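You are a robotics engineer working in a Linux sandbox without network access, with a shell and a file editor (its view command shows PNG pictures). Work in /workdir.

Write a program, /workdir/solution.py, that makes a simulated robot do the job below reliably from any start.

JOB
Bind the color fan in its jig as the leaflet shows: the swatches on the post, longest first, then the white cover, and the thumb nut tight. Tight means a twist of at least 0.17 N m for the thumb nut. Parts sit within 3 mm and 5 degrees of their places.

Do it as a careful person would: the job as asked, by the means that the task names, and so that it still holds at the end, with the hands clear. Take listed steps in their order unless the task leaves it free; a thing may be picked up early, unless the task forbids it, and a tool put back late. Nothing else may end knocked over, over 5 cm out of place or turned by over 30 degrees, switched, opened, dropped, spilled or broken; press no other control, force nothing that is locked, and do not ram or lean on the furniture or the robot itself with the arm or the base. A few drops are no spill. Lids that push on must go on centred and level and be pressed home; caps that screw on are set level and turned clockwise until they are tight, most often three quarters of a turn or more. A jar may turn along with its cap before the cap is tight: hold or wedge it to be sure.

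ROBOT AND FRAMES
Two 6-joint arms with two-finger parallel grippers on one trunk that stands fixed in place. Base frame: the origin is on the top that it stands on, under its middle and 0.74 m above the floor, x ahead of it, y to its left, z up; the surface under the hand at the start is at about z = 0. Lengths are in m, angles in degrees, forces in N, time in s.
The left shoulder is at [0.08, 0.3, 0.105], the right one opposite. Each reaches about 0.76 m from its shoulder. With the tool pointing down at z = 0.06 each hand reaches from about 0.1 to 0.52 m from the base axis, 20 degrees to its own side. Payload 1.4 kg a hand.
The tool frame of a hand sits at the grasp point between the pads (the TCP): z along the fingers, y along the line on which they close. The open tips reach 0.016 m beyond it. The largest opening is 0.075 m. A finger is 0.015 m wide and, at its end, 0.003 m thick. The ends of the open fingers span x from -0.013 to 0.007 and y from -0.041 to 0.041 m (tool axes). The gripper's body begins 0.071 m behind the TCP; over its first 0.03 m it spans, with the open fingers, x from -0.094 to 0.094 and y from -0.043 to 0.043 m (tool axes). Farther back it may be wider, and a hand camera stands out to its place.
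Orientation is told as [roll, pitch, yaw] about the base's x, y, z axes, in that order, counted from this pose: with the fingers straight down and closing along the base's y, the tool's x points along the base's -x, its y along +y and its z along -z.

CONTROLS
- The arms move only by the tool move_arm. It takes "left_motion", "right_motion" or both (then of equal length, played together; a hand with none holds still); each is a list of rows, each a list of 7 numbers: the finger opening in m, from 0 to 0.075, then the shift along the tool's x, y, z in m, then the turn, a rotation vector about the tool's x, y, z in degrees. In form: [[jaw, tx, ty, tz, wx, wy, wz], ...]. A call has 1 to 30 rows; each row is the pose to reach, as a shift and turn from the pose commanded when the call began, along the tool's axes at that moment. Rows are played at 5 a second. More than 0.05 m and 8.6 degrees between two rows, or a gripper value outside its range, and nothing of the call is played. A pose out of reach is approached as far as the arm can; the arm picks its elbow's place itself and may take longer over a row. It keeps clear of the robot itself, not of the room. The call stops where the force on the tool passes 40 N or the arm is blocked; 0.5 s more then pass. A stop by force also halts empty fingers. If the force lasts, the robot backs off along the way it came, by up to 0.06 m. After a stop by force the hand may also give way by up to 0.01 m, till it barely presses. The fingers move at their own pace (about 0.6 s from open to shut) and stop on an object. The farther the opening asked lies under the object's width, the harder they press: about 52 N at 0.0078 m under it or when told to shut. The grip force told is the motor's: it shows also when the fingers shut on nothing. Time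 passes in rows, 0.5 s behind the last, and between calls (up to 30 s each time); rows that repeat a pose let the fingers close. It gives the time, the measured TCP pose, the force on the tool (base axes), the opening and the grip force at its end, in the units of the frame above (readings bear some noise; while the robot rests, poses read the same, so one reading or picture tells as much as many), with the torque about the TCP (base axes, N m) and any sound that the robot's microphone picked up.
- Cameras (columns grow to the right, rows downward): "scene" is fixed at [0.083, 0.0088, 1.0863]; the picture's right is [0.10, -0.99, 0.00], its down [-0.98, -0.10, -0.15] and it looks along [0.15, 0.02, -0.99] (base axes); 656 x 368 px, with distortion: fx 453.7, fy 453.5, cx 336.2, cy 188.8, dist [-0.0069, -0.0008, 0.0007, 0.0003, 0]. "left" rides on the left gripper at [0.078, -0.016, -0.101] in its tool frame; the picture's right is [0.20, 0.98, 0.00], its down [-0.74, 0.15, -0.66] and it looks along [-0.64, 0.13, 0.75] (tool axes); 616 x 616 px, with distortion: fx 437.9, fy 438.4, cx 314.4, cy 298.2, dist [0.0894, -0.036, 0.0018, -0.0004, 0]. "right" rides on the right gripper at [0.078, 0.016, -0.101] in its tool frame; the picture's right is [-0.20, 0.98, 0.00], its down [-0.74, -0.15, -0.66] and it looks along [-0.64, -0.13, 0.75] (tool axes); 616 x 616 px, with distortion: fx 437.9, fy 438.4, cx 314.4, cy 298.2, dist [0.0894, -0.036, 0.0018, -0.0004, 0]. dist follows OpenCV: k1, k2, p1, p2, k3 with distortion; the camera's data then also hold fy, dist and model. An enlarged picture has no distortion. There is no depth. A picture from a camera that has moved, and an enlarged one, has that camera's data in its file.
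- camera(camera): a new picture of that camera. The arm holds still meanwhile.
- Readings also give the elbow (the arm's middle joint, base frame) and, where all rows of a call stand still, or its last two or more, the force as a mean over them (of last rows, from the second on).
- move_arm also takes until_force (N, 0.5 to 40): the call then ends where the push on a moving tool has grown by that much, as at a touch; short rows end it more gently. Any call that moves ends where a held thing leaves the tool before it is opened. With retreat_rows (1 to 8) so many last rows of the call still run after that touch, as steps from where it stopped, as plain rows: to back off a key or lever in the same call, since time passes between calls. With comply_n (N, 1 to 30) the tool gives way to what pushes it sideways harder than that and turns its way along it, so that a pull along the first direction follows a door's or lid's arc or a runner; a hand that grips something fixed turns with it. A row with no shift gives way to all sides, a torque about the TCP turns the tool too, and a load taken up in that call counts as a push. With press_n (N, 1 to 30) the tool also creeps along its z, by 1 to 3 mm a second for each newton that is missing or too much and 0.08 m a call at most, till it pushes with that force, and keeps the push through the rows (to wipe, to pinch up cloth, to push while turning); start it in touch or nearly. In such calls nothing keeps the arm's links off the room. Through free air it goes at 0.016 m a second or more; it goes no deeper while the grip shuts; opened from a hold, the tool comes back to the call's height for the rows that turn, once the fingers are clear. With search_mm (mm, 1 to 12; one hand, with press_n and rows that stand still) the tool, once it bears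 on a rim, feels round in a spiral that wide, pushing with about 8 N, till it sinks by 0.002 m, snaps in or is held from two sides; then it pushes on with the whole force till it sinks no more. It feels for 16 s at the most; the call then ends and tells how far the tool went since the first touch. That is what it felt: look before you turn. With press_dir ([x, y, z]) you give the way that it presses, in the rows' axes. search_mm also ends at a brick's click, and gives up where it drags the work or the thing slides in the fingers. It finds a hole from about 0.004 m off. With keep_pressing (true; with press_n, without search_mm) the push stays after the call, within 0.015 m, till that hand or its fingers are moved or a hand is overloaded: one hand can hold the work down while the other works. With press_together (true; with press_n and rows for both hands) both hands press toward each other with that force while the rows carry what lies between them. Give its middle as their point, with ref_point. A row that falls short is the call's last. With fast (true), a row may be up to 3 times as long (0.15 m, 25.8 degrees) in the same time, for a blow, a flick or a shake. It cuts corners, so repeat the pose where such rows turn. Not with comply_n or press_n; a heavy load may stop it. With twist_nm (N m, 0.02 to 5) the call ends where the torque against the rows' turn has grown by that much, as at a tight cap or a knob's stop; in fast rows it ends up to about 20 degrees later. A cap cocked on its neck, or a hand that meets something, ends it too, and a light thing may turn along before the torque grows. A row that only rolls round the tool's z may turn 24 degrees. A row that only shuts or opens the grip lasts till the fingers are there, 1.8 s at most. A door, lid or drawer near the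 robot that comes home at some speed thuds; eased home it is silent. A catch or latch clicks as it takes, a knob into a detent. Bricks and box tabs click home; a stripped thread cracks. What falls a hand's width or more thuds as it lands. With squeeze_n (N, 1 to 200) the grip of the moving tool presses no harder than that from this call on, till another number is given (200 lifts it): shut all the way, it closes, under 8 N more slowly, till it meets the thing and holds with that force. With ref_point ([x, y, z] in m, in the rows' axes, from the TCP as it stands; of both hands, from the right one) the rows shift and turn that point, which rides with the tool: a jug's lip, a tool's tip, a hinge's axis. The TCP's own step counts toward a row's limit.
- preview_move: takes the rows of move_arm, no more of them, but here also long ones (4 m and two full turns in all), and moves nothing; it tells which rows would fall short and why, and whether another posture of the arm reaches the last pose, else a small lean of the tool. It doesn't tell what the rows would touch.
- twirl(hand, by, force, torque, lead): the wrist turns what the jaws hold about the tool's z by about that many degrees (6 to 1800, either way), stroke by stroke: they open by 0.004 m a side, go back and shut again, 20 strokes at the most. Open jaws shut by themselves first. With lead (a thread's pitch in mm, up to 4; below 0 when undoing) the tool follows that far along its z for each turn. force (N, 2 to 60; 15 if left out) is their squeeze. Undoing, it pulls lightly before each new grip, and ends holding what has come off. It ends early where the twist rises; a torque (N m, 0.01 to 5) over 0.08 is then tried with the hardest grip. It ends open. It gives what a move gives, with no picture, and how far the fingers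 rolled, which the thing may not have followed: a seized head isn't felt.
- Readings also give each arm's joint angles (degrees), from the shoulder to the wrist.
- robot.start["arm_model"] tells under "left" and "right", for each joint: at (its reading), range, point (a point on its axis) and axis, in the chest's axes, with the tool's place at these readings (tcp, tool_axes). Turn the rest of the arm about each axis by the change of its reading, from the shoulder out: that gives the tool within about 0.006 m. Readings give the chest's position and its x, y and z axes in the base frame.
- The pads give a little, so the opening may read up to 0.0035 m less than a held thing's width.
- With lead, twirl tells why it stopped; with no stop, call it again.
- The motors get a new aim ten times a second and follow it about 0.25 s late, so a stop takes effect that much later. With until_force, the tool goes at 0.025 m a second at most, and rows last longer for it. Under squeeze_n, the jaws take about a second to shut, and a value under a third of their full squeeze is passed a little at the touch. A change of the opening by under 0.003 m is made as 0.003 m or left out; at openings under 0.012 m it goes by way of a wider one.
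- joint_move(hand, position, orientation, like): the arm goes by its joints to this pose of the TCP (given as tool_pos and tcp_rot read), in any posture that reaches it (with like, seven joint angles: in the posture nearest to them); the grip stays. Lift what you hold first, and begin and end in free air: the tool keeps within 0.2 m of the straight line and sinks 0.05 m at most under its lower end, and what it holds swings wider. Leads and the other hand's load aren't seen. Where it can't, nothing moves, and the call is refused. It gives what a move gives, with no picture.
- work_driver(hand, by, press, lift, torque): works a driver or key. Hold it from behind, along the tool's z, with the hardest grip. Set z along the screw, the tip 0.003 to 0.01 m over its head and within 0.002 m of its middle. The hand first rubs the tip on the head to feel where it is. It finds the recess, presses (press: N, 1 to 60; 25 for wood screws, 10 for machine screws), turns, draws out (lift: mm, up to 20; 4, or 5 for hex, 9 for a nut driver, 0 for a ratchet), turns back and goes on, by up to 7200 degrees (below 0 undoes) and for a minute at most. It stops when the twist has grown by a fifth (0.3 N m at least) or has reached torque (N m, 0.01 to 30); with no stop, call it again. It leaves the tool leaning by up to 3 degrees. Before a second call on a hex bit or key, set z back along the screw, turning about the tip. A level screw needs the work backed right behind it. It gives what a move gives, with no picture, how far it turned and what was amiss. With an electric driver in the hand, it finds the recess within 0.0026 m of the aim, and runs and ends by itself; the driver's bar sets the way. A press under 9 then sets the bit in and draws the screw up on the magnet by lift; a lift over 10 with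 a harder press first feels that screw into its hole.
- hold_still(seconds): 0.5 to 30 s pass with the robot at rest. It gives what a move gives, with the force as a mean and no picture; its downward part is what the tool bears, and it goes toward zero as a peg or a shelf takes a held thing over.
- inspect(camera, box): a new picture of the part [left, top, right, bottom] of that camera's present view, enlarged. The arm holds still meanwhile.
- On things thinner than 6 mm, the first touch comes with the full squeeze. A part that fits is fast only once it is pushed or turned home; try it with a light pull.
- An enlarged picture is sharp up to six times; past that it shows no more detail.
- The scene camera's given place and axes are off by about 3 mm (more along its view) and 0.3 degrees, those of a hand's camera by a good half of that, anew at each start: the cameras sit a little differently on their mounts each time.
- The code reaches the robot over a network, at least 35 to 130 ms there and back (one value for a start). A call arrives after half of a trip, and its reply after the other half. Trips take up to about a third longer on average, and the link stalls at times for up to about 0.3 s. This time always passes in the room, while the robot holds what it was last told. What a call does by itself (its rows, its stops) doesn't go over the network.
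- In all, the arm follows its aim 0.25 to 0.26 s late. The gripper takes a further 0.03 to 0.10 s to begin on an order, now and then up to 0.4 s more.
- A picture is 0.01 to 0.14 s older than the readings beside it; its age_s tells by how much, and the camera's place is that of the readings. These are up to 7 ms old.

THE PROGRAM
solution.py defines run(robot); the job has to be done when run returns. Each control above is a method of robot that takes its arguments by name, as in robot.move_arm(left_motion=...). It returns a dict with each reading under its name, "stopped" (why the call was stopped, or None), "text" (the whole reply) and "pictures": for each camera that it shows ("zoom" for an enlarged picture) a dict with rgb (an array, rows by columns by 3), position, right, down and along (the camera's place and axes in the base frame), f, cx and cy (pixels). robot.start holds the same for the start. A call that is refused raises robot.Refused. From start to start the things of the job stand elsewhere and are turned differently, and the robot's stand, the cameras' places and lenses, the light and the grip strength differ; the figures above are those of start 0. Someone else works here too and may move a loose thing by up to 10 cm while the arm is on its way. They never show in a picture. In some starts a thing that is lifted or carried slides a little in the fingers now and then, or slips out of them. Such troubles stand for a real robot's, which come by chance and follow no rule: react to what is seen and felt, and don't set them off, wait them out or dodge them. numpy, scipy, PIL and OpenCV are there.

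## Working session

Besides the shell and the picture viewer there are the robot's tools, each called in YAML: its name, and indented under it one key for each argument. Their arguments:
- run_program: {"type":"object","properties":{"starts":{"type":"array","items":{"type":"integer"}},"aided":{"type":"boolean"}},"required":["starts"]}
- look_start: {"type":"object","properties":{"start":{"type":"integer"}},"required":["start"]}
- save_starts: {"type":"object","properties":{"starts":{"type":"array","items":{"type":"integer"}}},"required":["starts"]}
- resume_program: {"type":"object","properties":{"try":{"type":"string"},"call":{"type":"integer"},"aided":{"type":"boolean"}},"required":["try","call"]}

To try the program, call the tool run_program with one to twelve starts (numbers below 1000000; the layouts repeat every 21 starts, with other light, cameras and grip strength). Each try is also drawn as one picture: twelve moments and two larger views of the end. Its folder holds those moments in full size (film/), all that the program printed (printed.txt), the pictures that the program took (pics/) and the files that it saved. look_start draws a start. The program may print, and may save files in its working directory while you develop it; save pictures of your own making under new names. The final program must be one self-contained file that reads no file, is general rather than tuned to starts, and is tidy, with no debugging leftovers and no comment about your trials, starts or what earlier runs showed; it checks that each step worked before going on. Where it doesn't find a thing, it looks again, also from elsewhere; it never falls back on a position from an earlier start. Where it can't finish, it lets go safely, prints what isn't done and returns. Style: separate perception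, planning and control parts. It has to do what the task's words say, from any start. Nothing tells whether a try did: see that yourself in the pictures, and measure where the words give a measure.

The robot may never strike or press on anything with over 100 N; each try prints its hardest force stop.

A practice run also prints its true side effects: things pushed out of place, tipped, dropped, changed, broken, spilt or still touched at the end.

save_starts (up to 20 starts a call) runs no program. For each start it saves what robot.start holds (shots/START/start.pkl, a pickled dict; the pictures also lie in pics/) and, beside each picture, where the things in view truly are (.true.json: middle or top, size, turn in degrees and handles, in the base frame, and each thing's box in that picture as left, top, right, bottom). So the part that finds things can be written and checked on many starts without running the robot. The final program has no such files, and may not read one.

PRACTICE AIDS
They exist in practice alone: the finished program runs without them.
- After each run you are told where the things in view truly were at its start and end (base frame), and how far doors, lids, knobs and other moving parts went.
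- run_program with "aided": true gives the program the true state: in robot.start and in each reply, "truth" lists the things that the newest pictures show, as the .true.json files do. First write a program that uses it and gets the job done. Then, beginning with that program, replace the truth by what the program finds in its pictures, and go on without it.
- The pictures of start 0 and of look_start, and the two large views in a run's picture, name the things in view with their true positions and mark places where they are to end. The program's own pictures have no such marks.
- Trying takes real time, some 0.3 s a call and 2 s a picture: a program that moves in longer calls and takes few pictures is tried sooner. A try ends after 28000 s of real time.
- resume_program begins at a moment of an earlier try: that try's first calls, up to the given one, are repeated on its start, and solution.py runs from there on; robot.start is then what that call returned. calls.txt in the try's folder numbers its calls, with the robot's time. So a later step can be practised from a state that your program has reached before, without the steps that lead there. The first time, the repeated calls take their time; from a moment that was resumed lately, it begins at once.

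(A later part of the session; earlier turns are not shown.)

```bash
cd /workdir/dev; wc -l p*.py; cat p1_common.py p1b_shapes.py p2_fit.py
```

```text
  100 p1_common.py
   82 p1b_shapes.py
  178 p2_fit.py
  339 p3_outline.py
  190 p3b_map.py
  131 p4_arm.py
  315 p5_plan.py
  213 p6_hand.py
  407 p7_job.py
 1955 total
"""Bind a color fan: swatches and cover onto the post of the jig, then the thumb nut.

The file has four parts: geometry, perception, planning and control.
Lengths are in metres; angles are in degrees where nothing else is said.
Poses are 4 x 4 matrices; a_in_b is the pose of a in the frame of b.
"""
import functools
import heapq
import itertools
from collections import namedtuple

import cv2
import numpy as np
from scipy.spatial.transform import Rotation

# --------------------------------------------------------------------------------------
# Geometry
# --------------------------------------------------------------------------------------

X, Y, Z = np.eye(3)
FINGERS_DOWN = np.diag([-1.0, 1.0, -1.0, 1.0])


def frame(rotation=np.eye(3), position=(0, 0, 0)):
    pose = np.eye(4)
    pose[:3, :3], pose[:3, 3] = rotation, position
    return pose


def shift(x=0.0, y=0.0, z=0.0):
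    return frame(position=(x, y, z))


def turn(axis, degrees):
    return frame(Rotation.from_rotvec(np.asarray(axis) * np.radians(degrees)).as_matrix())


def flat(position, yaw):
    """A level pose."""
    return shift(*position) @ turn(Z, yaw)


def inverse(pose):
    return frame(pose[:3, :3].T, -pose[:3, :3].T @ pose[:3, 3])


def carry(pose, points):
    return np.asarray(points) @ pose[:3, :3].T + pose[:3, 3]


def from_step(step):
    """The pose given by a shift and a rotation vector in radians."""
    return frame(Rotation.from_rotvec(step[3:]).as_matrix(), step[:3])


def to_step(pose):
    return np.r_[pose[:3, 3], Rotation.from_matrix(pose[:3, :3]).as_rotvec()]


def gap_between(a, b):
    """Distance and angle between two poses."""
    step = to_step(inverse(a) @ b)
    return np.linalg.norm(step[:3]), np.degrees(np.linalg.norm(step[3:]))


def blend(a, b, share):
    return a @ from_step(to_step(inverse(a) @ b) * share)


def yaw_of(pose):
    return np.degrees(np.arctan2(pose[1, 0], pose[0, 0]))


def lean_of(pose):
    """Angle between the pose's z and the vertical."""
    return np.degrees(np.arccos(np.clip(pose[2, 2], -1, 1)))


def wrap(degrees):
    return (degrees + 180) % 360 - 180


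def unit(vectors):
    return vectors / np.maximum(np.linalg.norm(vectors, axis=-1, keepdims=True), 1e-12)


def box_corners(xs, ys, zs):
    return np.array(list(itertools.product(xs, ys, zs)), float)


def circle(radius, count=24):
    angles = np.linspace(0, 2 * np.pi, count, endpoint=False)
    return radius * np.c_[np.cos(angles), np.sin(angles), np.zeros(count)]


def spread(position, tilt, yaw):
    """Covariance of a pose: position in metres (one number or three), angles in degrees."""
    return np.diag(np.r_[np.ones(3) * position, np.radians([tilt, tilt, yaw])] ** 2)


# --------------------------------------------------------------------------------------
# Geometry: the shapes of the things and of the hand
# --------------------------------------------------------------------------------------

# A part is a rounded prism. Its frame sits on its underside, on the axis of its hole, with x
# toward its label; `back` is the way from the hole to the nearer end, `seat` its place's height.
# The nut's wheel stands on a narrower collar, which is `foot` high.
Part = namedtuple("Part", "name colour length back width height corner seat foot", defaults=[0.0])
SWATCHES = [Part(name, name.split()[0], length, 0.017, 0.034, 0.004, 0.006, 0.014 + 0.004 * i)
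            for i, (name, length) in enumerate([
                ("red swatch", 0.170), ("orange swatch", 0.156), ("yellow swatch", 0.142),
                ("green swatch", 0.128), ("blue swatch", 0.114), ("white cover", 0.100)])]
COVER = SWATCHES[-1]
NUT = Part("thumb nut", "brass", 0.0248, 0.0124, 0.0248, 0.015, 0.0124, 0.038, 0.0039)
PARTS = SWATCHES + [NUT]
HOLE_RADIUS, COLLAR_RADIUS = 0.0033, 0.0092

# The jig's frame sits on the table under the post, with x toward the labels.
PLATE_X, PLATE_Y, PLATE_TOP, PLATE_BEVEL = (-0.040, 0.190), 0.045, 0.010, 0.0012
POCKET_X, POCKET_Y, POCKET_TOP = (-0.01755, 0.1676), 0.01755, 0.0134
SCREWS = [np.array([x, y, 0.0107]) for x in (-0.030, 0.180) for y in (-0.035, 0.035)]
PINS = [np.array([0.072, y, 0.0]) for y in (-0.0215, 0.0215)]
PIN_RADIUS, PIN_TOP, PIN_TOP_RADIUS = 0.004, 0.043, 0.00205
END_FOR_END = flat((sum(PLATE_X), 0, 0), 180)
POST_RADIUS, POST_TOP = 0.003, 0.046
POST_STEP = 0.036   # here the shank ends and the thinner thread begins

# The rails of a drying rest cross under a swatch, this far to either side of its middle.
RAIL_OFFSET, RAIL_WIDTH, RAIL_TOP = 0.030, 0.010, 0.012

# The leaflet's frame sits at the middle of its foot, with x toward its back.
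LEAFLET_WIDTH, LEAFLET_TOP, LEAFLET_DEPTH = 0.42, (0.138, 0.265), 0.195

# Cross-sections of a finger in the tool's frame: z, the two ends in x, the thickness.
FINGER = np.array([(0.016, -0.0055, 0.0055, 0.003), (-0.010, -0.027, 0.007, 0.007),
                   (-0.035, -0.050, 0.009, 0.017), (-0.050, -0.075, 0.010, 0.026),
                   (-0.062, -0.085, 0.010, 0.028)])
TIP = FINGER[0, 0]
WIDE_OPEN = 0.075


def rim_of(part, pitch=0.002):
    """Points round a part's underside, and the outward directions there."""
    x0, x1 = part.corner - part.back, part.length - part.back - part.corner
    y = part.width / 2 - part.corner
    centres = np.array([(x1, y, 0), (x0, y, 0), (x0, -y, 0), (x1, -y, 0)])
    count = max(2, int(np.pi / 2 * part.corner / pitch * 1.5))
    arcs = np.roll(circle(1.0, 8 * count), -1, 0)[::2].reshape(4, count, 3)
    points, outward = [], []
    for start, end, arc, side in zip(centres, np.roll(centres, -1, 0), arcs, (Y, -X, -Y, X)):
        count = int(np.linalg.norm(end - start) / pitch + 0.5)
        line = start + (np.arange(count)[:, None] + 0.5) / max(count, 1) * (end - start)
        points += [start + part.corner * arc, line + part.corner * side]
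        outward += [arc, np.tile(side, (count, 1))]
    return np.vstack(points), np.vstack(outward)


def entry_of(part):
    """The height under which a part is surely on the post; the nut soon stops on the thread."""
    return POST_TOP - (0.0012 if part is NUT else 0.003)


def body_of(part):
    rim = rim_of(part, 0.006)[0]
    return np.vstack([rim + part.foot * Z, rim + part.height * Z])


def leaflet_body():
    section = [(0, 0), LEAFLET_TOP, (LEAFLET_DEPTH, 0)]
    return np.array([(x, side * LEAFLET_WIDTH / 2, z) for x, z in section for side in (-1, 1)])


def gripper_bodies(gap):
    """Convex bodies, in the tool's frame, that cover the fingers and their slide."""
    bodies = [box_corners((-0.090, 0.008), np.linspace(-0.045, 0.045, 5), (-0.066, -0.080))]
    for side in (-1, 1):
        rings = [box_corners((x0, x1), side * (gap / 2 + np.array([0, thick])), (z,))
                 for z, x0, x1, thick in FINGER]
        bodies += [np.vstack(pair) for pair in zip(rings, rings[1:])]
    return bodies


# --------------------------------------------------------------------------------------
# Perception: pictures and the fitting of outlines
# --------------------------------------------------------------------------------------

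class Picture:
    """A picture with its camera; `hidden` marks the pixels that the robot itself covers."""

    def __init__(self, data):
        self.rgb = np.ascontiguousarray(data["rgb"], np.float32)
        axes = np.array([data["right"], data["down"], data["along"]]).T
        self.pose = frame(Rotation.from_matrix(axes).as_matrix(), data["position"])
        self.focal = np.array([data["f"], data.get("fy", data["f"])])
        self.centre = np.array([data["cx"], data["cy"]])
        self.dist = data.get("dist")
        self.hidden = np.zeros(self.rgb.shape[:2], np.uint8)

    def pixels(self, points):
        """Where points, given in the camera's frame, appear."""
        xy = points[..., :2] / np.maximum(points[..., 2:], 1e-3)
        if self.dist is not None:
            k1, k2, p1, p2, k3 = self.dist
            x, y = xy[..., 0], xy[..., 1]
            r2 = np.minimum(x * x + y * y, 1.5)
            gain = 1 + r2 * (k1 + r2 * (k2 + r2 * k3))
            xy = np.stack([x * gain + 2 * p1 * x * y + p2 * (r2 + 2 * x * x),
                           y * gain + p1 * (r2 + 2 * y * y) + 2 * p2 * x * y], -1)
        return np.clip(xy * self.focal + self.centre, -2e4, 2e4)

    def colours(self, pixels):
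        grid = pixels.reshape(len(pixels), -1, 2).astype(np.float32)
        found = cv2.remap(self.rgb, grid, None, cv2.INTER_LINEAR, borderMode=cv2.BORDER_REPLICATE)
        return found.reshape(pixels.shape[:-1] + (3,))

    def shows(self, pixels, hidden=None):
        hidden = self.hidden if hidden is None else hidden
        u, v = np.moveaxis(np.rint(pixels).astype(int), -1, 0)
        height, width = hidden.shape
        inside = (u >= 1) & (v >= 1) & (u < width - 1) & (v < height - 1)
        return inside & (hidden[np.clip(v, 0, height - 1), np.clip(u, 0, width - 1)] == 0)

    def table_colour(self):
        """The middle one of the picture's greyish colours."""
        colours = self.rgb[::4, ::4][self.hidden[::4, ::4] == 0]
        high, low = colours.max(1), colours.min(1)
        grey = colours[(high > 50) & (low > 0.66 * high)]
        return np.median(grey, 0) if len(grey) > 100 else np.full(3, 128.0)

    def hide(self, bodies, margin):
        """Mark convex bodies, given in the map's frame, as hidden."""
        self.hidden = self.covered_by([carry(inverse(self.pose), b) for b in bodies], margin)

    def covered_by(self, bodies, margin=0.0):
        """`hidden` with convex bodies added, each given by points in the camera's frame."""
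        mask = self.hidden.copy()
        for body in bodies:
            body = body[body[:, 2] > 0.01]
            if len(body) < 3:
                continue
            hull = cv2.convexHull(np.rint(self.pixels(body)).astype(np.int32))
            cv2.fillConvexPoly(mask, hull, 1)
            width = int(2 * margin * self.focal[0] / body[:, 2].mean())
            if width:
                cv2.polylines(mask, [hull], True, 1, min(width, 200))
        return mask


# Points on edges, with the edge's direction and the way from the inside to the outside.
# `measure` turns colours into a number that falls by about one across such an edge.
Edges = namedtuple("Edges", "name points along outward measure")
Fit = namedtuple("Fit", "pose covariance found expected")


def ring_edges(name, centre, radius, measure, inward=False, count=16):
    outward = circle(1.0, count)
    return Edges(name, centre + radius * outward, np.cross(Z, outward),
                 -outward if inward else outward, measure)


def line_edges(name, start, end, outward, measure, pitch=0.002):
    start, end = np.array(start, float), np.array(end, float)
    count = max(2, int(np.linalg.norm(end - start) / pitch + 0.3))
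    points = start + (np.arange(count)[:, None] + 0.5) / count * (end - start)
    return Edges(name, points, np.tile(unit(end - start), (count, 1)),
                 np.tile(outward, (count, 1)), measure)


def some_edges(edges, keep):
    return edges._replace(points=edges.points[keep], along=edges.along[keep],
                          outward=edges.outward[keep])


def trace_edges(picture, pose, edges, reach, hidden):
    """Search across each edge point, `reach` metres to either side, for the edge in the picture.

    Returns the points in view, the edge's pixels, its normals and which were found.
    """
    points = carry(pose, edges.points)
    pixels = picture.pixels(points)
    along = unit(picture.pixels(carry(pose, edges.points + 1e-4 * edges.along)) - pixels)
    normal = along[:, ::-1] * [1, -1]
    outward = picture.pixels(carry(pose, edges.points + 1e-4 * edges.outward)) - pixels
    normal *= np.where(np.sum(normal * outward, 1) < 0, -1, 1)[:, None]
    seen = (points[:, 2] > 0.02) & picture.shows(pixels + 4 * normal, hidden) \
        & picture.shows(pixels - 4 * normal, hidden)
    if not seen.any():
        return None
    pixels, along, normal = pixels[seen], along[seen], normal[seen]
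    width = np.clip(reach * picture.focal[0] / points[seen, 2], 1.5, 60)[:, None]
    steps = np.arange(-np.ceil(width.max()) - 4, np.ceil(width.max()) + 4.1, 0.5)
    across = pixels[:, None] + steps[:, None] * normal[:, None]
    colours = np.mean([picture.colours(across + k * along[:, None]) for k in (-1.5, 0, 1.5)], 0)
    offsets = np.arange(-3, 3.1, 0.5)
    kernel = -offsets * np.exp(-0.5 * (offsets / 1.2) ** 2)
    kernel /= kernel[kernel > 0].sum()
    fall = cv2.filter2D(edges.measure(colours).astype(np.float32), -1, kernel[None],
                        borderType=cv2.BORDER_REPLICATE)
    peak = np.zeros(fall.shape, bool)
    peak[:, 1:-1] = (fall[:, 1:-1] >= fall[:, :-2]) & (fall[:, 1:-1] > fall[:, 2:])
    usable = peak & (np.abs(steps) <= width) & picture.shows(across, hidden)
    rating = np.where(usable, fall * np.exp(-0.5 * (steps / width) ** 2), 0)
    best = np.clip(rating.argmax(1), 1, len(steps) - 2)
    rows = np.arange(len(best))
    before, top, after = (fall[rows, best + k] for k in (-1, 0, 1))
    fine = 0.25 * (before - after) / np.minimum(before - 2 * top + after, -1e-6)
    where = steps[best] + np.clip(fine, -0.5, 0.5)
    found = (rating[rows, best] > 0) & (top > 0.15)
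    return edges.points[seen], pixels + where[:, None] * normal, normal, found


def fit_outline(picture, outline, prior, covariance, reaches, bodies=(), hidden=None, start=None):
    """The pose of a thing in the camera's frame that lays its edges on those in the picture.

    `outline(eye, reach)` gives the edges as seen from the point `eye` of the thing's frame;
    `bodies` are convex bodies in that frame which hide some of them.
    """
    pose = prior if start is None else start
    belief = np.linalg.inv(covariance)
    result = Fit(pose, covariance, {}, {})
    for reach in reaches:
        mask = picture.covered_by([carry(pose, body) for body in bodies], 0.0007)
        if hidden is not None:
            mask |= hidden
        traced = [(edges.name, trace_edges(picture, pose, edges, reach, mask))
                  for edges in outline(inverse(pose)[:3, 3], reach) if len(edges.points)]
        traced = [(name, trace) for name, trace in traced if trace is not None]
        if not traced:
            break
        names = np.concatenate([[name] * len(trace[0]) for name, trace in traced])
        points, pixels, normal, found = (np.concatenate(c) for c in zip(*[t for _, t in traced]))
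        per_metre = picture.focal[0] / carry(pose, points)[:, 2]

        def misses(guess):
            return np.sum((picture.pixels(carry(guess, points)) - pixels) * normal, 1)

        for share in (1.0, 0.6, 0.4, 0.3, 0.25):
            miss = misses(pose)
            slopes = np.array([misses(pose @ from_step(s * 1e-5)) - miss
                               for s in np.eye(6)]).T / 1e-5
            scale = np.maximum(share * reach * per_metre, 0.7)
            weight = found / (1 + (miss / scale) ** 2) ** 2 / np.maximum(0.5 * scale, 1.0) ** 2
            knowledge = belief + slopes.T @ (slopes * weight[:, None])
            pull = belief @ to_step(inverse(prior) @ pose) + slopes.T @ (weight * miss)
            pose = pose @ from_step(-np.linalg.solve(knowledge, pull))
        good = found & (np.abs(misses(pose)) < np.maximum(0.0004 * per_metre, 1.0))
        kinds = sorted(set(names))
        result = Fit(pose, np.linalg.inv(knowledge),
                     {kind: int(good[names == kind].sum()) for kind in kinds},
                     {kind: int((names == kind).sum()) for kind in kinds})
    return result


def agreement(fit, *kinds):
    """The share of the expected edge points that were found where the fit puts them."""
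    kinds = kinds or fit.expected
    return sum(fit.found.get(k, 0) for k in kinds) / max(1, sum(fit.expected.get(k, 0) for k in kinds))
```

```bash
cd /workdir/dev; cat p3_outline.py p3b_map.py
```

```text
# --------------------------------------------------------------------------------------
# Perception: colours and outlines of the things
# --------------------------------------------------------------------------------------

# Hue, its tolerance and the range of saturation, with the table's colour counted as grey.
TINTS = {"red": (0, 11, 0.42, 1.1), "orange": (20, 8, 0.60, 1.1), "yellow": (45, 9, 0.50, 1.1),
         "green": (129, 35, 0.25, 1.1), "blue": (227, 30, 0.35, 1.1),
         "brass": (39, 10, 0.50, 1.1), "wood": (30, 11, 0.27, 0.62)}


def ramp(values, middle, width):
    return np.clip(0.5 + (values - middle) / width, 0, 1)


def hsv_of(colours):
    rows = np.ascontiguousarray(colours, np.float32).reshape(-1, 1, 3)
    return np.moveaxis(cv2.cvtColor(rows, cv2.COLOR_RGB2HSV).reshape(colours.shape), -1, 0)


def evidence(name, colours, darkest=0.2):
    """From 0 to 1, how well colours (relative to the table's) suit a named one."""
    hue, saturation, value = hsv_of(colours)
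    if name == "white":  # brighter than the table, and less green
        rosy = np.minimum(colours[..., 0], colours[..., 2]) / np.maximum(colours[..., 1], 0.01) - 1
        return ramp(value + 3 * np.clip(rosy, -0.02, 0.04), 1.2, 0.16) * ramp(-saturation, -0.22, 0.1)
    if name == "black":
        return ramp(-value, -0.65, 0.2) * ramp(-saturation, -0.35, 0.1)
    middle, tolerance, least, most = TINTS[name]
    return ramp(-np.abs(wrap(hue - middle)), -tolerance, 0.5 * tolerance) * ramp(value, darkest, 0.1) \
        * ramp(saturation, least, 0.12) * ramp(-saturation, -most, 0.12)


def woodiness(colours):
    return (colours[..., 0] - colours[..., 2]) / 100


def greyness(colours):
    return 3 * colours.min(-1) / (colours.max(-1) + 5) + colours.min(-1) / 100


def darkness(colours):
    return -2 * np.log(colours.mean(-1) + 5)


def contrast(colours):
    """The measure that best parts the two sides of the edge near the middle of each row."""
    middle = colours.shape[1] // 2
    change = colours[:, middle - 9:middle - 3].mean(1) - colours[:, middle + 4:middle + 10].mean(1)
    size = np.linalg.norm(change, axis=1, keepdims=True)
    return np.einsum("ijk,ik->ij", colours, unit(change) / np.maximum(size, 35.0))


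def fingertip_outline(gap):
    """The edges of the two fingertips that the hand's own camera sees, in the tool's frame."""
    edges = []
    for side in (-1, 1):
        for out, *ends in [(1, (0.0055, 0.0032, 0.014), (0.0062, 0.0048, 0.002)),
                           (-1, (0.004, 0, TIP), (-0.004, 0, TIP)),
                           (-1, (-0.0066, 0, 0.0145), (-0.0195, 0, 0.0))]:
            start, end = (np.array(ends) + gap / 2 * Y) * [1, side, 1]
            edges.append(line_edges("finger", start, end, out * side * Y, darkness, 0.0012))
    return lambda eye, reach: edges


def jig_outline(eye, reach):
    """The edges of the jig's wood: round the plate, the pocket and the screws; and the pins' tops."""
    def sides(xs, y):
        return [(np.array([xs[0], -y, 0]), np.array([xs[0], y, 0]), -X),
                (np.array([xs[1], -y, 0]), np.array([xs[1], y, 0]), X),
                (np.array([xs[0], y, 0]), np.array([xs[1], y, 0]), Y),
                (np.array([xs[0], -y, 0]), np.array([xs[1], -y, 0]), -Y)]

    edges = []
    for start, end, out in sides(PLATE_X, PLATE_Y):
        height = PLATE_BEVEL if (eye - start) @ out > 0 else PLATE_TOP - PLATE_BEVEL
        ray = unit(np.array([(eye - start) @ out, eye[2] - height]))
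        offset = height * Z + PLATE_BEVEL * ((ray[1] - 1) * out - ray[0] * Z)
        edges.append(line_edges("end" if out[0] else "side", start + offset, end + offset, out,
                                woodiness, 0.002 if out[0] else 0.003))
    for start, end, out in sides(POCKET_X, POCKET_Y):
        edges.append(line_edges("pocket", start + POCKET_TOP * Z, end + POCKET_TOP * Z, -out,
                                woodiness, 0.002 if out[0] else 0.004))
    if reach < 0.004:
        edges += [ring_edges("end", at, 0.004, woodiness, inward=True) for at in SCREWS]
    if reach < 0.0015:
        edges += [ring_edges("pin", pin + PIN_TOP * Z, PIN_TOP_RADIUS, contrast) for pin in PINS]
    elif reach < 0.004:
        edges += [ring_edges("pin", pin + PIN_TOP * Z, PIN_TOP_RADIUS, greyness) for pin in PINS]
    return edges


def leaflet_outline(table):
    """The foot and the lower halves of the sides of the leaflet's board."""
    def paper(colours):
        return evidence("white", colours / table)

    half, (x, z) = LEAFLET_WIDTH / 2, np.multiply(LEAFLET_TOP, 0.6)
    edges = [line_edges("foot", (0, -half, 0), (0, half, 0), -X, paper, 0.008)]
    edges += [line_edges("side", (0, side * half, 0), (x, side * half, z), side * Y, paper, 0.005)
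              for side in (-1, 1)]
    return lambda eye, reach: edges


def nut_silhouette(rim, eye, fine):
    """The wheel's rim, the collar under it and the wheel's upright sides.

    From a low angle the top face looks pale, so that the colour does not tell its edge.
    """
    def misses_axis_by(points, low, high):
        shares = (np.linspace(low, high, 8)[:, None, None] - points[:, 2:]) / (eye[2] - points[:, 2:])
        return np.linalg.norm((points + shares * (eye - points))[..., :2], axis=2).min(0)

    collar = ring_edges("side", 0 * Z, COLLAR_RADIUS, rim.measure, count=36)
    in_view = (collar.outward @ eye > 0) & (misses_axis_by(collar.points, NUT.foot, NUT.height) > NUT.corner)
    is_border = np.where(rim.points[:, 2] > NUT.height / 2, fine or unit(eye)[2] > 0.45,
                         misses_axis_by(rim.points, 0, NUT.foot) > COLLAR_RADIUS)
    across = NUT.corner * unit(np.cross(Z, eye))
    return [some_edges(rim, is_border), some_edges(collar, in_view)] + [
        line_edges("side", at + NUT.foot * Z, at + NUT.height * Z, unit(at), rim.measure) for at in (across, -across)]


def part_outline(part, table):
    """A part's silhouette, found by its colour; from close by also its top face and its hole."""
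    def tint(colours):
        if part.colour == "white":
            return 3 * np.log(colours.min(-1) + 10)
        return evidence(part.colour, colours / table, 0.1)

    points, outward = rim_of(part)
    along = np.cross(Z, outward)
    ends = np.abs(outward[:, 0]) > 0.5
    bottom, top = points + part.foot * Z, points + part.height * Z

    def outline(eye, reach):
        facing = np.sum(unit(eye - bottom) * outward, 1)
        fine = reach < 0.0015
        rim = Edges("side", np.where(facing[:, None] > 0, bottom, top), along, outward,
                    contrast if fine else tint)
        if part is NUT:
            edges = nut_silhouette(rim, eye, fine)
        else:
            edges = [some_edges(rim, ~ends), some_edges(rim, ends)._replace(name="end")]
        if fine:
            brink = Edges("brink", top, along, outward, contrast)
            edges.append(some_edges(brink, facing * (part.height - part.foot) > 0.002))
            if unit(eye - part.height * Z)[2] > 0.08:
                edges.append(ring_edges("hole", part.height * Z, HOLE_RADIUS, contrast, True, 24))
        return edges
    return outline


def colour_share(picture, part, pose, table):
    """The share of a part that has the part's colour, of what is in view."""
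    points, outward = rim_of(part)
    inner = carry(pose, points - 0.004 * outward + (part.foot + part.height) / 2 * Z)
    pixels = picture.pixels(inner)
    seen = picture.shows(pixels) & (inner[:, 2] > 0.02)
    if seen.sum() < 8:
        return 0.0
    colours = picture.colours(pixels[seen]) / table
    if part.colour == "white":
        _, saturation, value = hsv_of(colours)
        return np.mean((saturation < 0.25) & (value > 0.5))
    return evidence(part.colour, colours, 0.1).mean()


# --------------------------------------------------------------------------------------
# Perception: finding things from above
# --------------------------------------------------------------------------------------

class TopView:
    """Pictures laid onto a square of a level plane, in colours relative to the table's."""

    def __init__(self, pictures, tables, centre, reach, pitch):
        self.pitch, self.height = pitch, centre[2]
        self.corner = np.array(centre[:2]) - reach
        steps = np.arange(0, 2 * reach, pitch)
        grid = np.dstack([*np.meshgrid(steps, steps), 0 * np.add.outer(steps, steps)])
        grid += [*self.corner, self.height]
        self.colours = np.ones(grid.shape, np.float32)
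        self.seen = np.zeros(grid.shape[:2], bool)
        for picture, table in zip(pictures, tables):
            points = carry(inverse(picture.pose), grid)
            pixels = picture.pixels(points)
            fresh = picture.shows(pixels) & (points[..., 2] > 0.02) & ~self.seen
            self.colours[fresh] = picture.colours(pixels)[fresh] / table
            self.seen |= fresh

    def cells(self, points):
        return (np.asarray(points)[..., :2] - self.corner) / self.pitch

    def sample(self, layer, points):
        cells = self.cells(points).astype(np.float32).reshape(-1, points.shape[-2], 2)
        found = cv2.remap(layer.astype(np.float32), cells, None, cv2.INTER_LINEAR)
        return found.reshape(points.shape[:-1])

    def ignore(self, points):
        """Count the convex area round these points as not seen."""
        mask = np.ones(self.seen.shape, np.uint8)
        cv2.fillConvexPoly(mask, cv2.convexHull(np.rint(self.cells(points)).astype(np.int32)), 0)
        self.seen &= mask > 0

    def layer(self, name):
        """The evidence for a colour; white is told against the brightness round about."""
        colours = self.colours
        if name == "white":
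            _, saturation, value = hsv_of(colours)
            grey = np.where(self.seen & (saturation < 0.2), value, 1.0)
            light = cv2.medianBlur(np.clip(100 * grey, 30, 255).astype(np.uint8),
                                   int(0.045 / self.pitch) * 2 + 1)
            colours = colours * (100 / light)[..., None]
        return evidence(name, colours) * self.seen

    def match(self, patches, yaws, within=None):
        """The best place for a pattern of (layer, (x0, x1, y0, y1), weight) rectangles."""
        size = int(max(np.hypot(max(-x0, x1), max(-y0, y1)) for _, (x0, x1, y0, y1), _ in patches)
                   / self.pitch) + 2
        top, left, bottom, right = within or (0, 0, *self.seen.shape)
        x, y = np.meshgrid(*[np.arange(-size, size + 1) * self.pitch] * 2)
        layers = {id(layer): np.pad(layer.astype(np.float32), size)[top:bottom + 2 * size, left:right + 2 * size]
                  for layer, _, _ in patches}
        best = (-np.inf, None)
        for yaw in yaws:
            cos, sin = np.cos(np.radians(yaw)), np.sin(np.radians(yaw))
            u, v = cos * x + sin * y, cos * y - sin * x
            kernels = dict.fromkeys(layers, 0)
            for layer, (x0, x1, y0, y1), weight in patches:
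                inside = ramp(np.minimum(u - x0, x1 - u), 0, self.pitch) \
                    * ramp(np.minimum(v - y0, y1 - v), 0, self.pitch)
                kernels[id(layer)] = kernels[id(layer)] + weight * inside * self.pitch ** 2
            score = sum(cv2.matchTemplate(layers[k], kernels[k].astype(np.float32), cv2.TM_CCORR)
                        for k in layers)
            row, column = np.unravel_index(score.argmax(), score.shape)
            if score[row, column] > best[0]:
                place = self.corner + self.pitch * np.array([left + column, top + row])
                best = (float(score[row, column]), flat((*place, 0), yaw))
        return best

    def blobs(self, layer, area, margin):
        """Windows round the largest patches of a layer, each with the direction of its length."""
        solid = cv2.morphologyEx((layer > 0.5).astype(np.uint8), cv2.MORPH_OPEN, np.ones((3, 3)))
        _, labels, stats, _ = cv2.connectedComponentsWithStats(solid)
        margin = int(margin / self.pitch)
        for label in 1 + np.argsort(-stats[1:, 4])[:6]:
            left, top, width, height, count = stats[label]
            if count * self.pitch ** 2 > area:
                yield (max(top - margin, 0), max(left - margin, 0),
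                       min(top + height + margin, len(layer)), min(left + width + margin, len(layer)))


def best_of(matches, least):
    score, pose = max(matches, key=lambda match: match[0], default=(-np.inf, None))
    return (score, pose) if score > least else (0.0, None)


def match_anywhere(view, patches, window):
    """Match a pattern that looks the same from both ends, first roughly and then finely."""
    yaw = yaw_of(view.match(patches, np.arange(0, 180, 9), window)[1])
    return view.match(patches, yaw + np.arange(-6, 7, 1.0), window)


def find_part(view, part):
    """A score and the level pose of a part whose top lies about in the view's plane."""
    layer = view.layer(part.colour)
    fits = (2 * layer - 1) * view.seen
    x, y = part.length / 2, part.width / 2
    area = part.length * part.width
    if part is NUT:
        core, gap, band = 0.0095, 0.018, 0.026
        patches = [(fits, (-core, core, -core, core), 1 / (2 * core) ** 2),
                   (layer, (-band, band, -band, band), -0.5 / (band ** 2 - gap ** 2)),
                   (layer, (-gap, gap, -gap, gap), 0.5 / (band ** 2 - gap ** 2))]
        matches = [view.match(patches, [0], w) for w in view.blobs(layer, 0.25 * area, 0.01)]
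    else:
        patches = [(fits, (-x, x, -y, y), 1 / area),
                   (layer, (-x - 0.012, x + 0.012, -y - 0.012, y + 0.012), -1 / area),
                   (layer, (-x - 0.002, x + 0.002, -y - 0.002, y + 0.002), 1 / area)]
        matches = [match_anywhere(view, patches, w) for w in view.blobs(layer, 0.15 * area, 0.04)]
    score, middle = best_of(matches, 0.3)
    if middle is None:
        return 0.0, None
    poses = [middle @ turn(Z, yaw) @ shift(part.back - x, 0, view.height - part.height)
             for yaw in (0, 180)]
    return score, max(poses, key=lambda pose: hole_score(view, layer, pose))


def hole_score(view, layer, pose):
    """How much a spot near the pose's origin looks like a hole; 0.3 where it is not seen."""
    centres = carry(pose, box_corners(np.arange(-0.004, 0.0041, 0.001), (-0.002, 0, 0.002), (0,)))
    if view.sample(view.seen, centres).min() < 0.5:
        return 0.3
    shade = layer * ramp(hsv_of(view.colours)[2] / np.median(
        view.sample(hsv_of(view.colours)[2], centres[:, None] + circle(0.008))), 0.7, 0.4)
    ring = view.sample(shade, centres[:, None] + circle(0.007))
    core = view.sample(shade, centres[:, None] + circle(0.0015, 6))
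    return (np.percentile(ring, 15, axis=1) - core.mean(1)).max()


def find_jig(view):
    """The jig's pose, from a view at the height of its pocket; None if it is not seen."""
    wood, black = view.layer("wood"), view.layer("black")
    fits = (2 * wood - 1) * view.seen
    x, y = np.ptp(PLATE_X) / 2, PLATE_Y
    pocket = np.array([-1, 1, 0, 0]) * np.ptp(POCKET_X) / 2 + np.array([0, 0, -1, 1]) * POCKET_Y
    area = 4 * x * y
    patches = [(fits, (-x, x, -y, y), 1 / area), (fits, pocket, -1 / area), (black, pocket, 1 / area),
               (wood, (-x - 0.02, x + 0.02, -y - 0.02, y + 0.02), -1 / area),
               (wood, (-x - 0.006, x + 0.006, -y - 0.006, y + 0.006), 1 / area)]
    _, middle = best_of([match_anywhere(view, patches, w) for w in view.blobs(wood, 0.1 * area, 0.03)], 0.3)
    if middle is None:
        return None
    jig = middle @ shift(-np.mean(PLATE_X))
    return max(jig, jig @ END_FOR_END, key=lambda pose: post_score(view, pose))


def post_score(view, jig):
    """How much the back cover's black is broken round the place of the post."""
    points = carry(jig, box_corners(np.arange(-0.011, 0.021, 0.001), np.arange(-0.012, 0.0121, 0.001), (0,)))
    if view.sample(view.seen, points).mean() < 0.9:
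        return 0.1
    value = view.sample(hsv_of(view.colours)[2], points)
    return np.ptp(np.percentile(value, [1, 99])) / np.median(value) - 0.2


def find_leaflet(view):
    """The leaflet's pose, from a view of the table; None if its foot is not seen."""
    white = evidence("white", view.colours) * view.seen
    paper = (2 * np.maximum(white, ramp(hsv_of(view.colours)[1], 0.3, 0.1) * 0.8) - 1) * view.seen
    half = LEAFLET_WIDTH / 2
    patches = [(paper, (0, 0.02, -half, half), 0.4), (paper, (0.02, 0.15, -half, half), 0.3),
               (paper, (-0.02, 0, -half, half), -0.3), (white, (-0.10, -0.02, -half, half), -1.0),
               (white, (0, 0.02, half, half + 0.03), -0.06), (white, (0, 0.02, -half - 0.03, -half), -0.06)]
    patches = [(layer, (x0, x1, y0, y1), weight / (x1 - x0) / (y1 - y0))
               for layer, (x0, x1, y0, y1), weight in patches]
    matches = [view.match(patches, [yaw]) for yaw in np.arange(-80, 81, 2.0)]
    facing = [(score, pose) for score, pose in matches if unit(pose[:3, 3]) @ pose[:3, 0] > 0.3]
    return best_of(facing, 0.4)[1]


# --------------------------------------------------------------------------------------
# Perception: measuring things
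# --------------------------------------------------------------------------------------

ROUGH = (0.018, 0.012, 0.008, 0.005, 0.003, 0.002, 0.001, 0.001)
COARSE = (0.008, 0.005, 0.003, 0.002, 0.001, 0.001)
FINE = (0.003, 0.002, 0.001, 0.0007)


def tiles_of(picture):
    """Regions of the scene camera's picture that, enlarged, show the arms' reach at 0.8 px a millimetre."""
    size = np.array(picture.rgb.shape[1::-1])
    points = carry(inverse(picture.pose), box_corners((0.02, 0.75), (-0.75, 0.55), (0,)))
    pixels = np.clip(picture.pixels(points), 0, size)
    low, high = pixels.min(0), pixels.max(0)
    tile = size / np.clip(800 * points[:, 2].mean() / picture.focal[0], 1, 6)
    starts = [np.linspace(a, b - width, int(np.ceil((b - a) / width - 0.1))) if b - a > width else [max(0, b - width)]
              for a, b, width in zip(low, high, tile)]
    return [[int(u), int(v), int(u + tile[0]), int(v + tile[1])] for u, v in itertools.product(*starts)]


def measure_mount(picture, mount, gap):
    """The camera's true pose in the tool's frame, from an enlarged picture of the fingertips."""
    fit = fit_outline(picture, fingertip_outline(gap), inverse(mount), spread(0.0015, 0.03, 0.03),
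                      (0.004, 0.002, 0.001, 0.0005))
    return inverse(fit.pose) if agreement(fit) > 0.6 else mount


def measure_leaflet(pictures, tables):
    """The leaflet's pose from pictures of the scene camera; None if it is not seen."""
    guess = find_leaflet(TopView(pictures, tables, (0.3, 0, 0), 0.8, 0.005))
    if guess is None:
        return None
    fits = [(fit_outline(picture, leaflet_outline(table), inverse(picture.pose) @ guess,
                         spread((0.01, 0.02, 0.001), 0.2, 2), (0.03, 0.015, 0.008, 0.004)), picture)
            for picture, table in zip(pictures, tables)]
    fit, picture = min(fits, key=lambda pair: np.trace(pair[0].covariance[:2, :2]))
    pose = picture.pose @ fit.pose
    return flat((*pose[:2, 3], 0), yaw_of(pose))


def measure_part(picture, part, guess, covariance, reaches=FINE, hidden=None):
    """Fit a part near a guess. Both poses are in the map's frame."""
    outline = part_outline(part, picture.table_colour)
    fit = fit_outline(picture, outline, inverse(picture.pose) @ guess, covariance, reaches, hidden=hidden)
    return fit._replace(pose=picture.pose @ fit.pose)


def is_plain(picture, part, fit):
    """Whether the picture bears out a fit: the sides, an end or the hole, and the colour."""
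    colour = colour_share(picture, part, inverse(picture.pose) @ fit.pose, picture.table_colour)
    if part is NUT:
        return agreement(fit) > 0.65 and colour > 0.6
    return agreement(fit, "side") > 0.55 and max(agreement(fit, "end"), agreement(fit, "hole")) > 0.5 and colour > 0.4


def has_moved(picture, before, after):
    """Whether two poses of a part differ in what a picture tells well: across the view, and in their turn."""
    across = np.cross(unit(before[:3, 3] - picture.pose[:3, 3]), (after - before)[:3, 3])
    return np.linalg.norm(across) > 0.0006 or gap_between(before, after)[1] > 1.5


def region_round(picture, point, size):
    """A square region of the picture round a point of the map."""
    limit = np.array(picture.rgb.shape[1::-1]) - size
    corner = np.clip(picture.pixels(carry(inverse(picture.pose), point)) - size / 2, 0, limit).astype(int)
    return [*corner.tolist(), *(corner + size).tolist()]


def measure_jig(picture, guess, covariance, stack, reaches=FINE, hidden=None):
    """Fit the jig near a guess; None if too little of it is seen there."""
    bodies = [body_of(part) + part.seat * Z for part in stack]
    fits = []
    for along in reaches[0] * np.array([0, -1, 1, -2, 2]):
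        fits.append(fit_outline(picture, jig_outline, inverse(picture.pose) @ guess @ shift(along),
                                covariance, reaches, bodies, hidden))
        if agreement(fits[-1], "end", "pin") > 0.8:
            break
    fit = max(fits, key=lambda fit: agreement(fit, "end", "pin"))
    ends = sum(fit.expected.get(kind, 0) for kind in ("end", "pin"))
    if agreement(fit) < 0.6 or sum(fit.found.values()) < 25 or (ends > 15 and agreement(fit, "end", "pin") < 0.5):
        return None
    return fit._replace(pose=picture.pose @ fit.pose)


# --------------------------------------------------------------------------------------
# Perception: the map
# --------------------------------------------------------------------------------------

class Map:
    """Where the things were last seen."""

    def __init__(self):
        self.jig = self.leaflet = None
        self.loose = {}   # parts that are not on the post yet, with their poses
        self.rests = {}   # the poses in which swatches lay on the drying rests
        self.stack = []   # parts on the post
        self.nut_height = POST_TOP  # the least that the nut has had on the post

    @property
    def nut_is_threaded(self):
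        return self.nut_height < NUT.seat + 0.004

    def is_on_post(self, part, pose):
        """Whether a part in this pose has the post in its hole."""
        if part is NUT and self.nut_is_threaded:
            return True
        x, y, z = carry(inverse(self.jig), pose[:3, 3])
        return np.hypot(x, y) < 0.006 and z < entry_of(part) and lean_of(pose) < 15

    def add_to_stack(self, part):
        self.stack.append(part)
        del self.loose[part]

    def hide_leaflet(self, picture):
        if self.leaflet is not None:
            picture.hide([carry(self.leaflet, leaflet_body())], 0.01)

    def read_overview(self, pictures):
        """Take in pictures of the scene camera; where they overlap, the earlier ones count."""
        tables = [np.median([picture.table_colour for picture in pictures], 0)] * len(pictures)
        if self.leaflet is None:
            self.leaflet = measure_leaflet(pictures, tables)
        for picture in pictures:
            self.hide_leaflet(picture)
        self.read_view(TopView(pictures, tables, (0.3, 0, 0.015), 0.8, 0.0015))

    def read_picture(self, picture):
        """Take in a picture of a hand's camera."""
        self.hide_leaflet(picture)
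        eye, ray = picture.pose[:3, 3], picture.pose[:3, 2]
        centre = eye + ray * eye[2] / max(-ray[2], 0.7)
        self.read_view(TopView([picture], [picture.table_colour], (*centre[:2], 0.015), 0.3, 0.0015))

    def read_view(self, view):
        if self.jig is None:
            self.jig = find_jig(view)
        for part in PARTS:
            if part in self.stack:
                continue
            score, pose = self.match(view, part)
            if score > 0.6:
                self.loose[part] = shift(z=(0 if part is NUT else RAIL_TOP) - pose[2, 3]) @ pose
                if part is not NUT:
                    self.rests.setdefault(part, self.loose[part])

    def match(self, view, part):
        """find_part; the search for the nut leaves out the swatches, whose colours are like brass."""
        if part is NUT:
            bound = [(swatch, self.jig) for swatch in self.stack if swatch.colour in ("orange", "yellow")]
            for swatch, pose in [*self.loose.items(), *bound]:
                if swatch is not NUT:
                    points, outward = rim_of(swatch)
                    view.ignore(carry(pose, points + 0.004 * outward))
        return find_part(view, part)

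    def locate(self, picture, part):
        """Look for a part round its last place, lying at any height or leaning. Gives a Fit or None."""
        self.hide_leaflet(picture)
        last = self.loose[part]
        centre = carry(last, (part.length / 2 - part.back, 0, 0))

        def guesses():
            yield last
            for height in (last[2, 3], 0.0, 0.014, 0.028, 0.042):
                view = TopView([picture], [picture.table_colour], (*centre[:2], height + part.height), 0.18, 0.0012)
                yield self.match(view, part)[1]

        fits = []
        for pose in guesses():
            if pose is not None:
                fit = measure_part(picture, part, pose, spread(0.008, 8, 4), COARSE)
                if is_plain(picture, part, fit):
                    fits.append(fit)
                    if agreement(fit) > 0.9 and agreement(fit, "hole") > 0.5:
                        break
        return max(fits, key=lambda fit: agreement(fit) - lean_of(fit.pose) / 200, default=None)

    def note_part(self, part, pose):
        """Keep a measured pose. Tells whether the part lies flat on the table or on a rest."""
        height = carry(pose, (part.length / 2 - part.back, 0, 0))[2]
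        support = RAIL_TOP if height > RAIL_TOP / 2 and part is not NUT else 0.0
        lies_flat = lean_of(pose) < (12 if part is NUT else 4) and abs(height - support) < 0.007 \
            and not self.is_on_post(part, pose)
        self.loose[part] = flat((*pose[:2, 3], support), yaw_of(pose)) if lies_flat else pose
        if lies_flat and support:
            self.rests[part] = self.loose[part]
        return lies_flat
```

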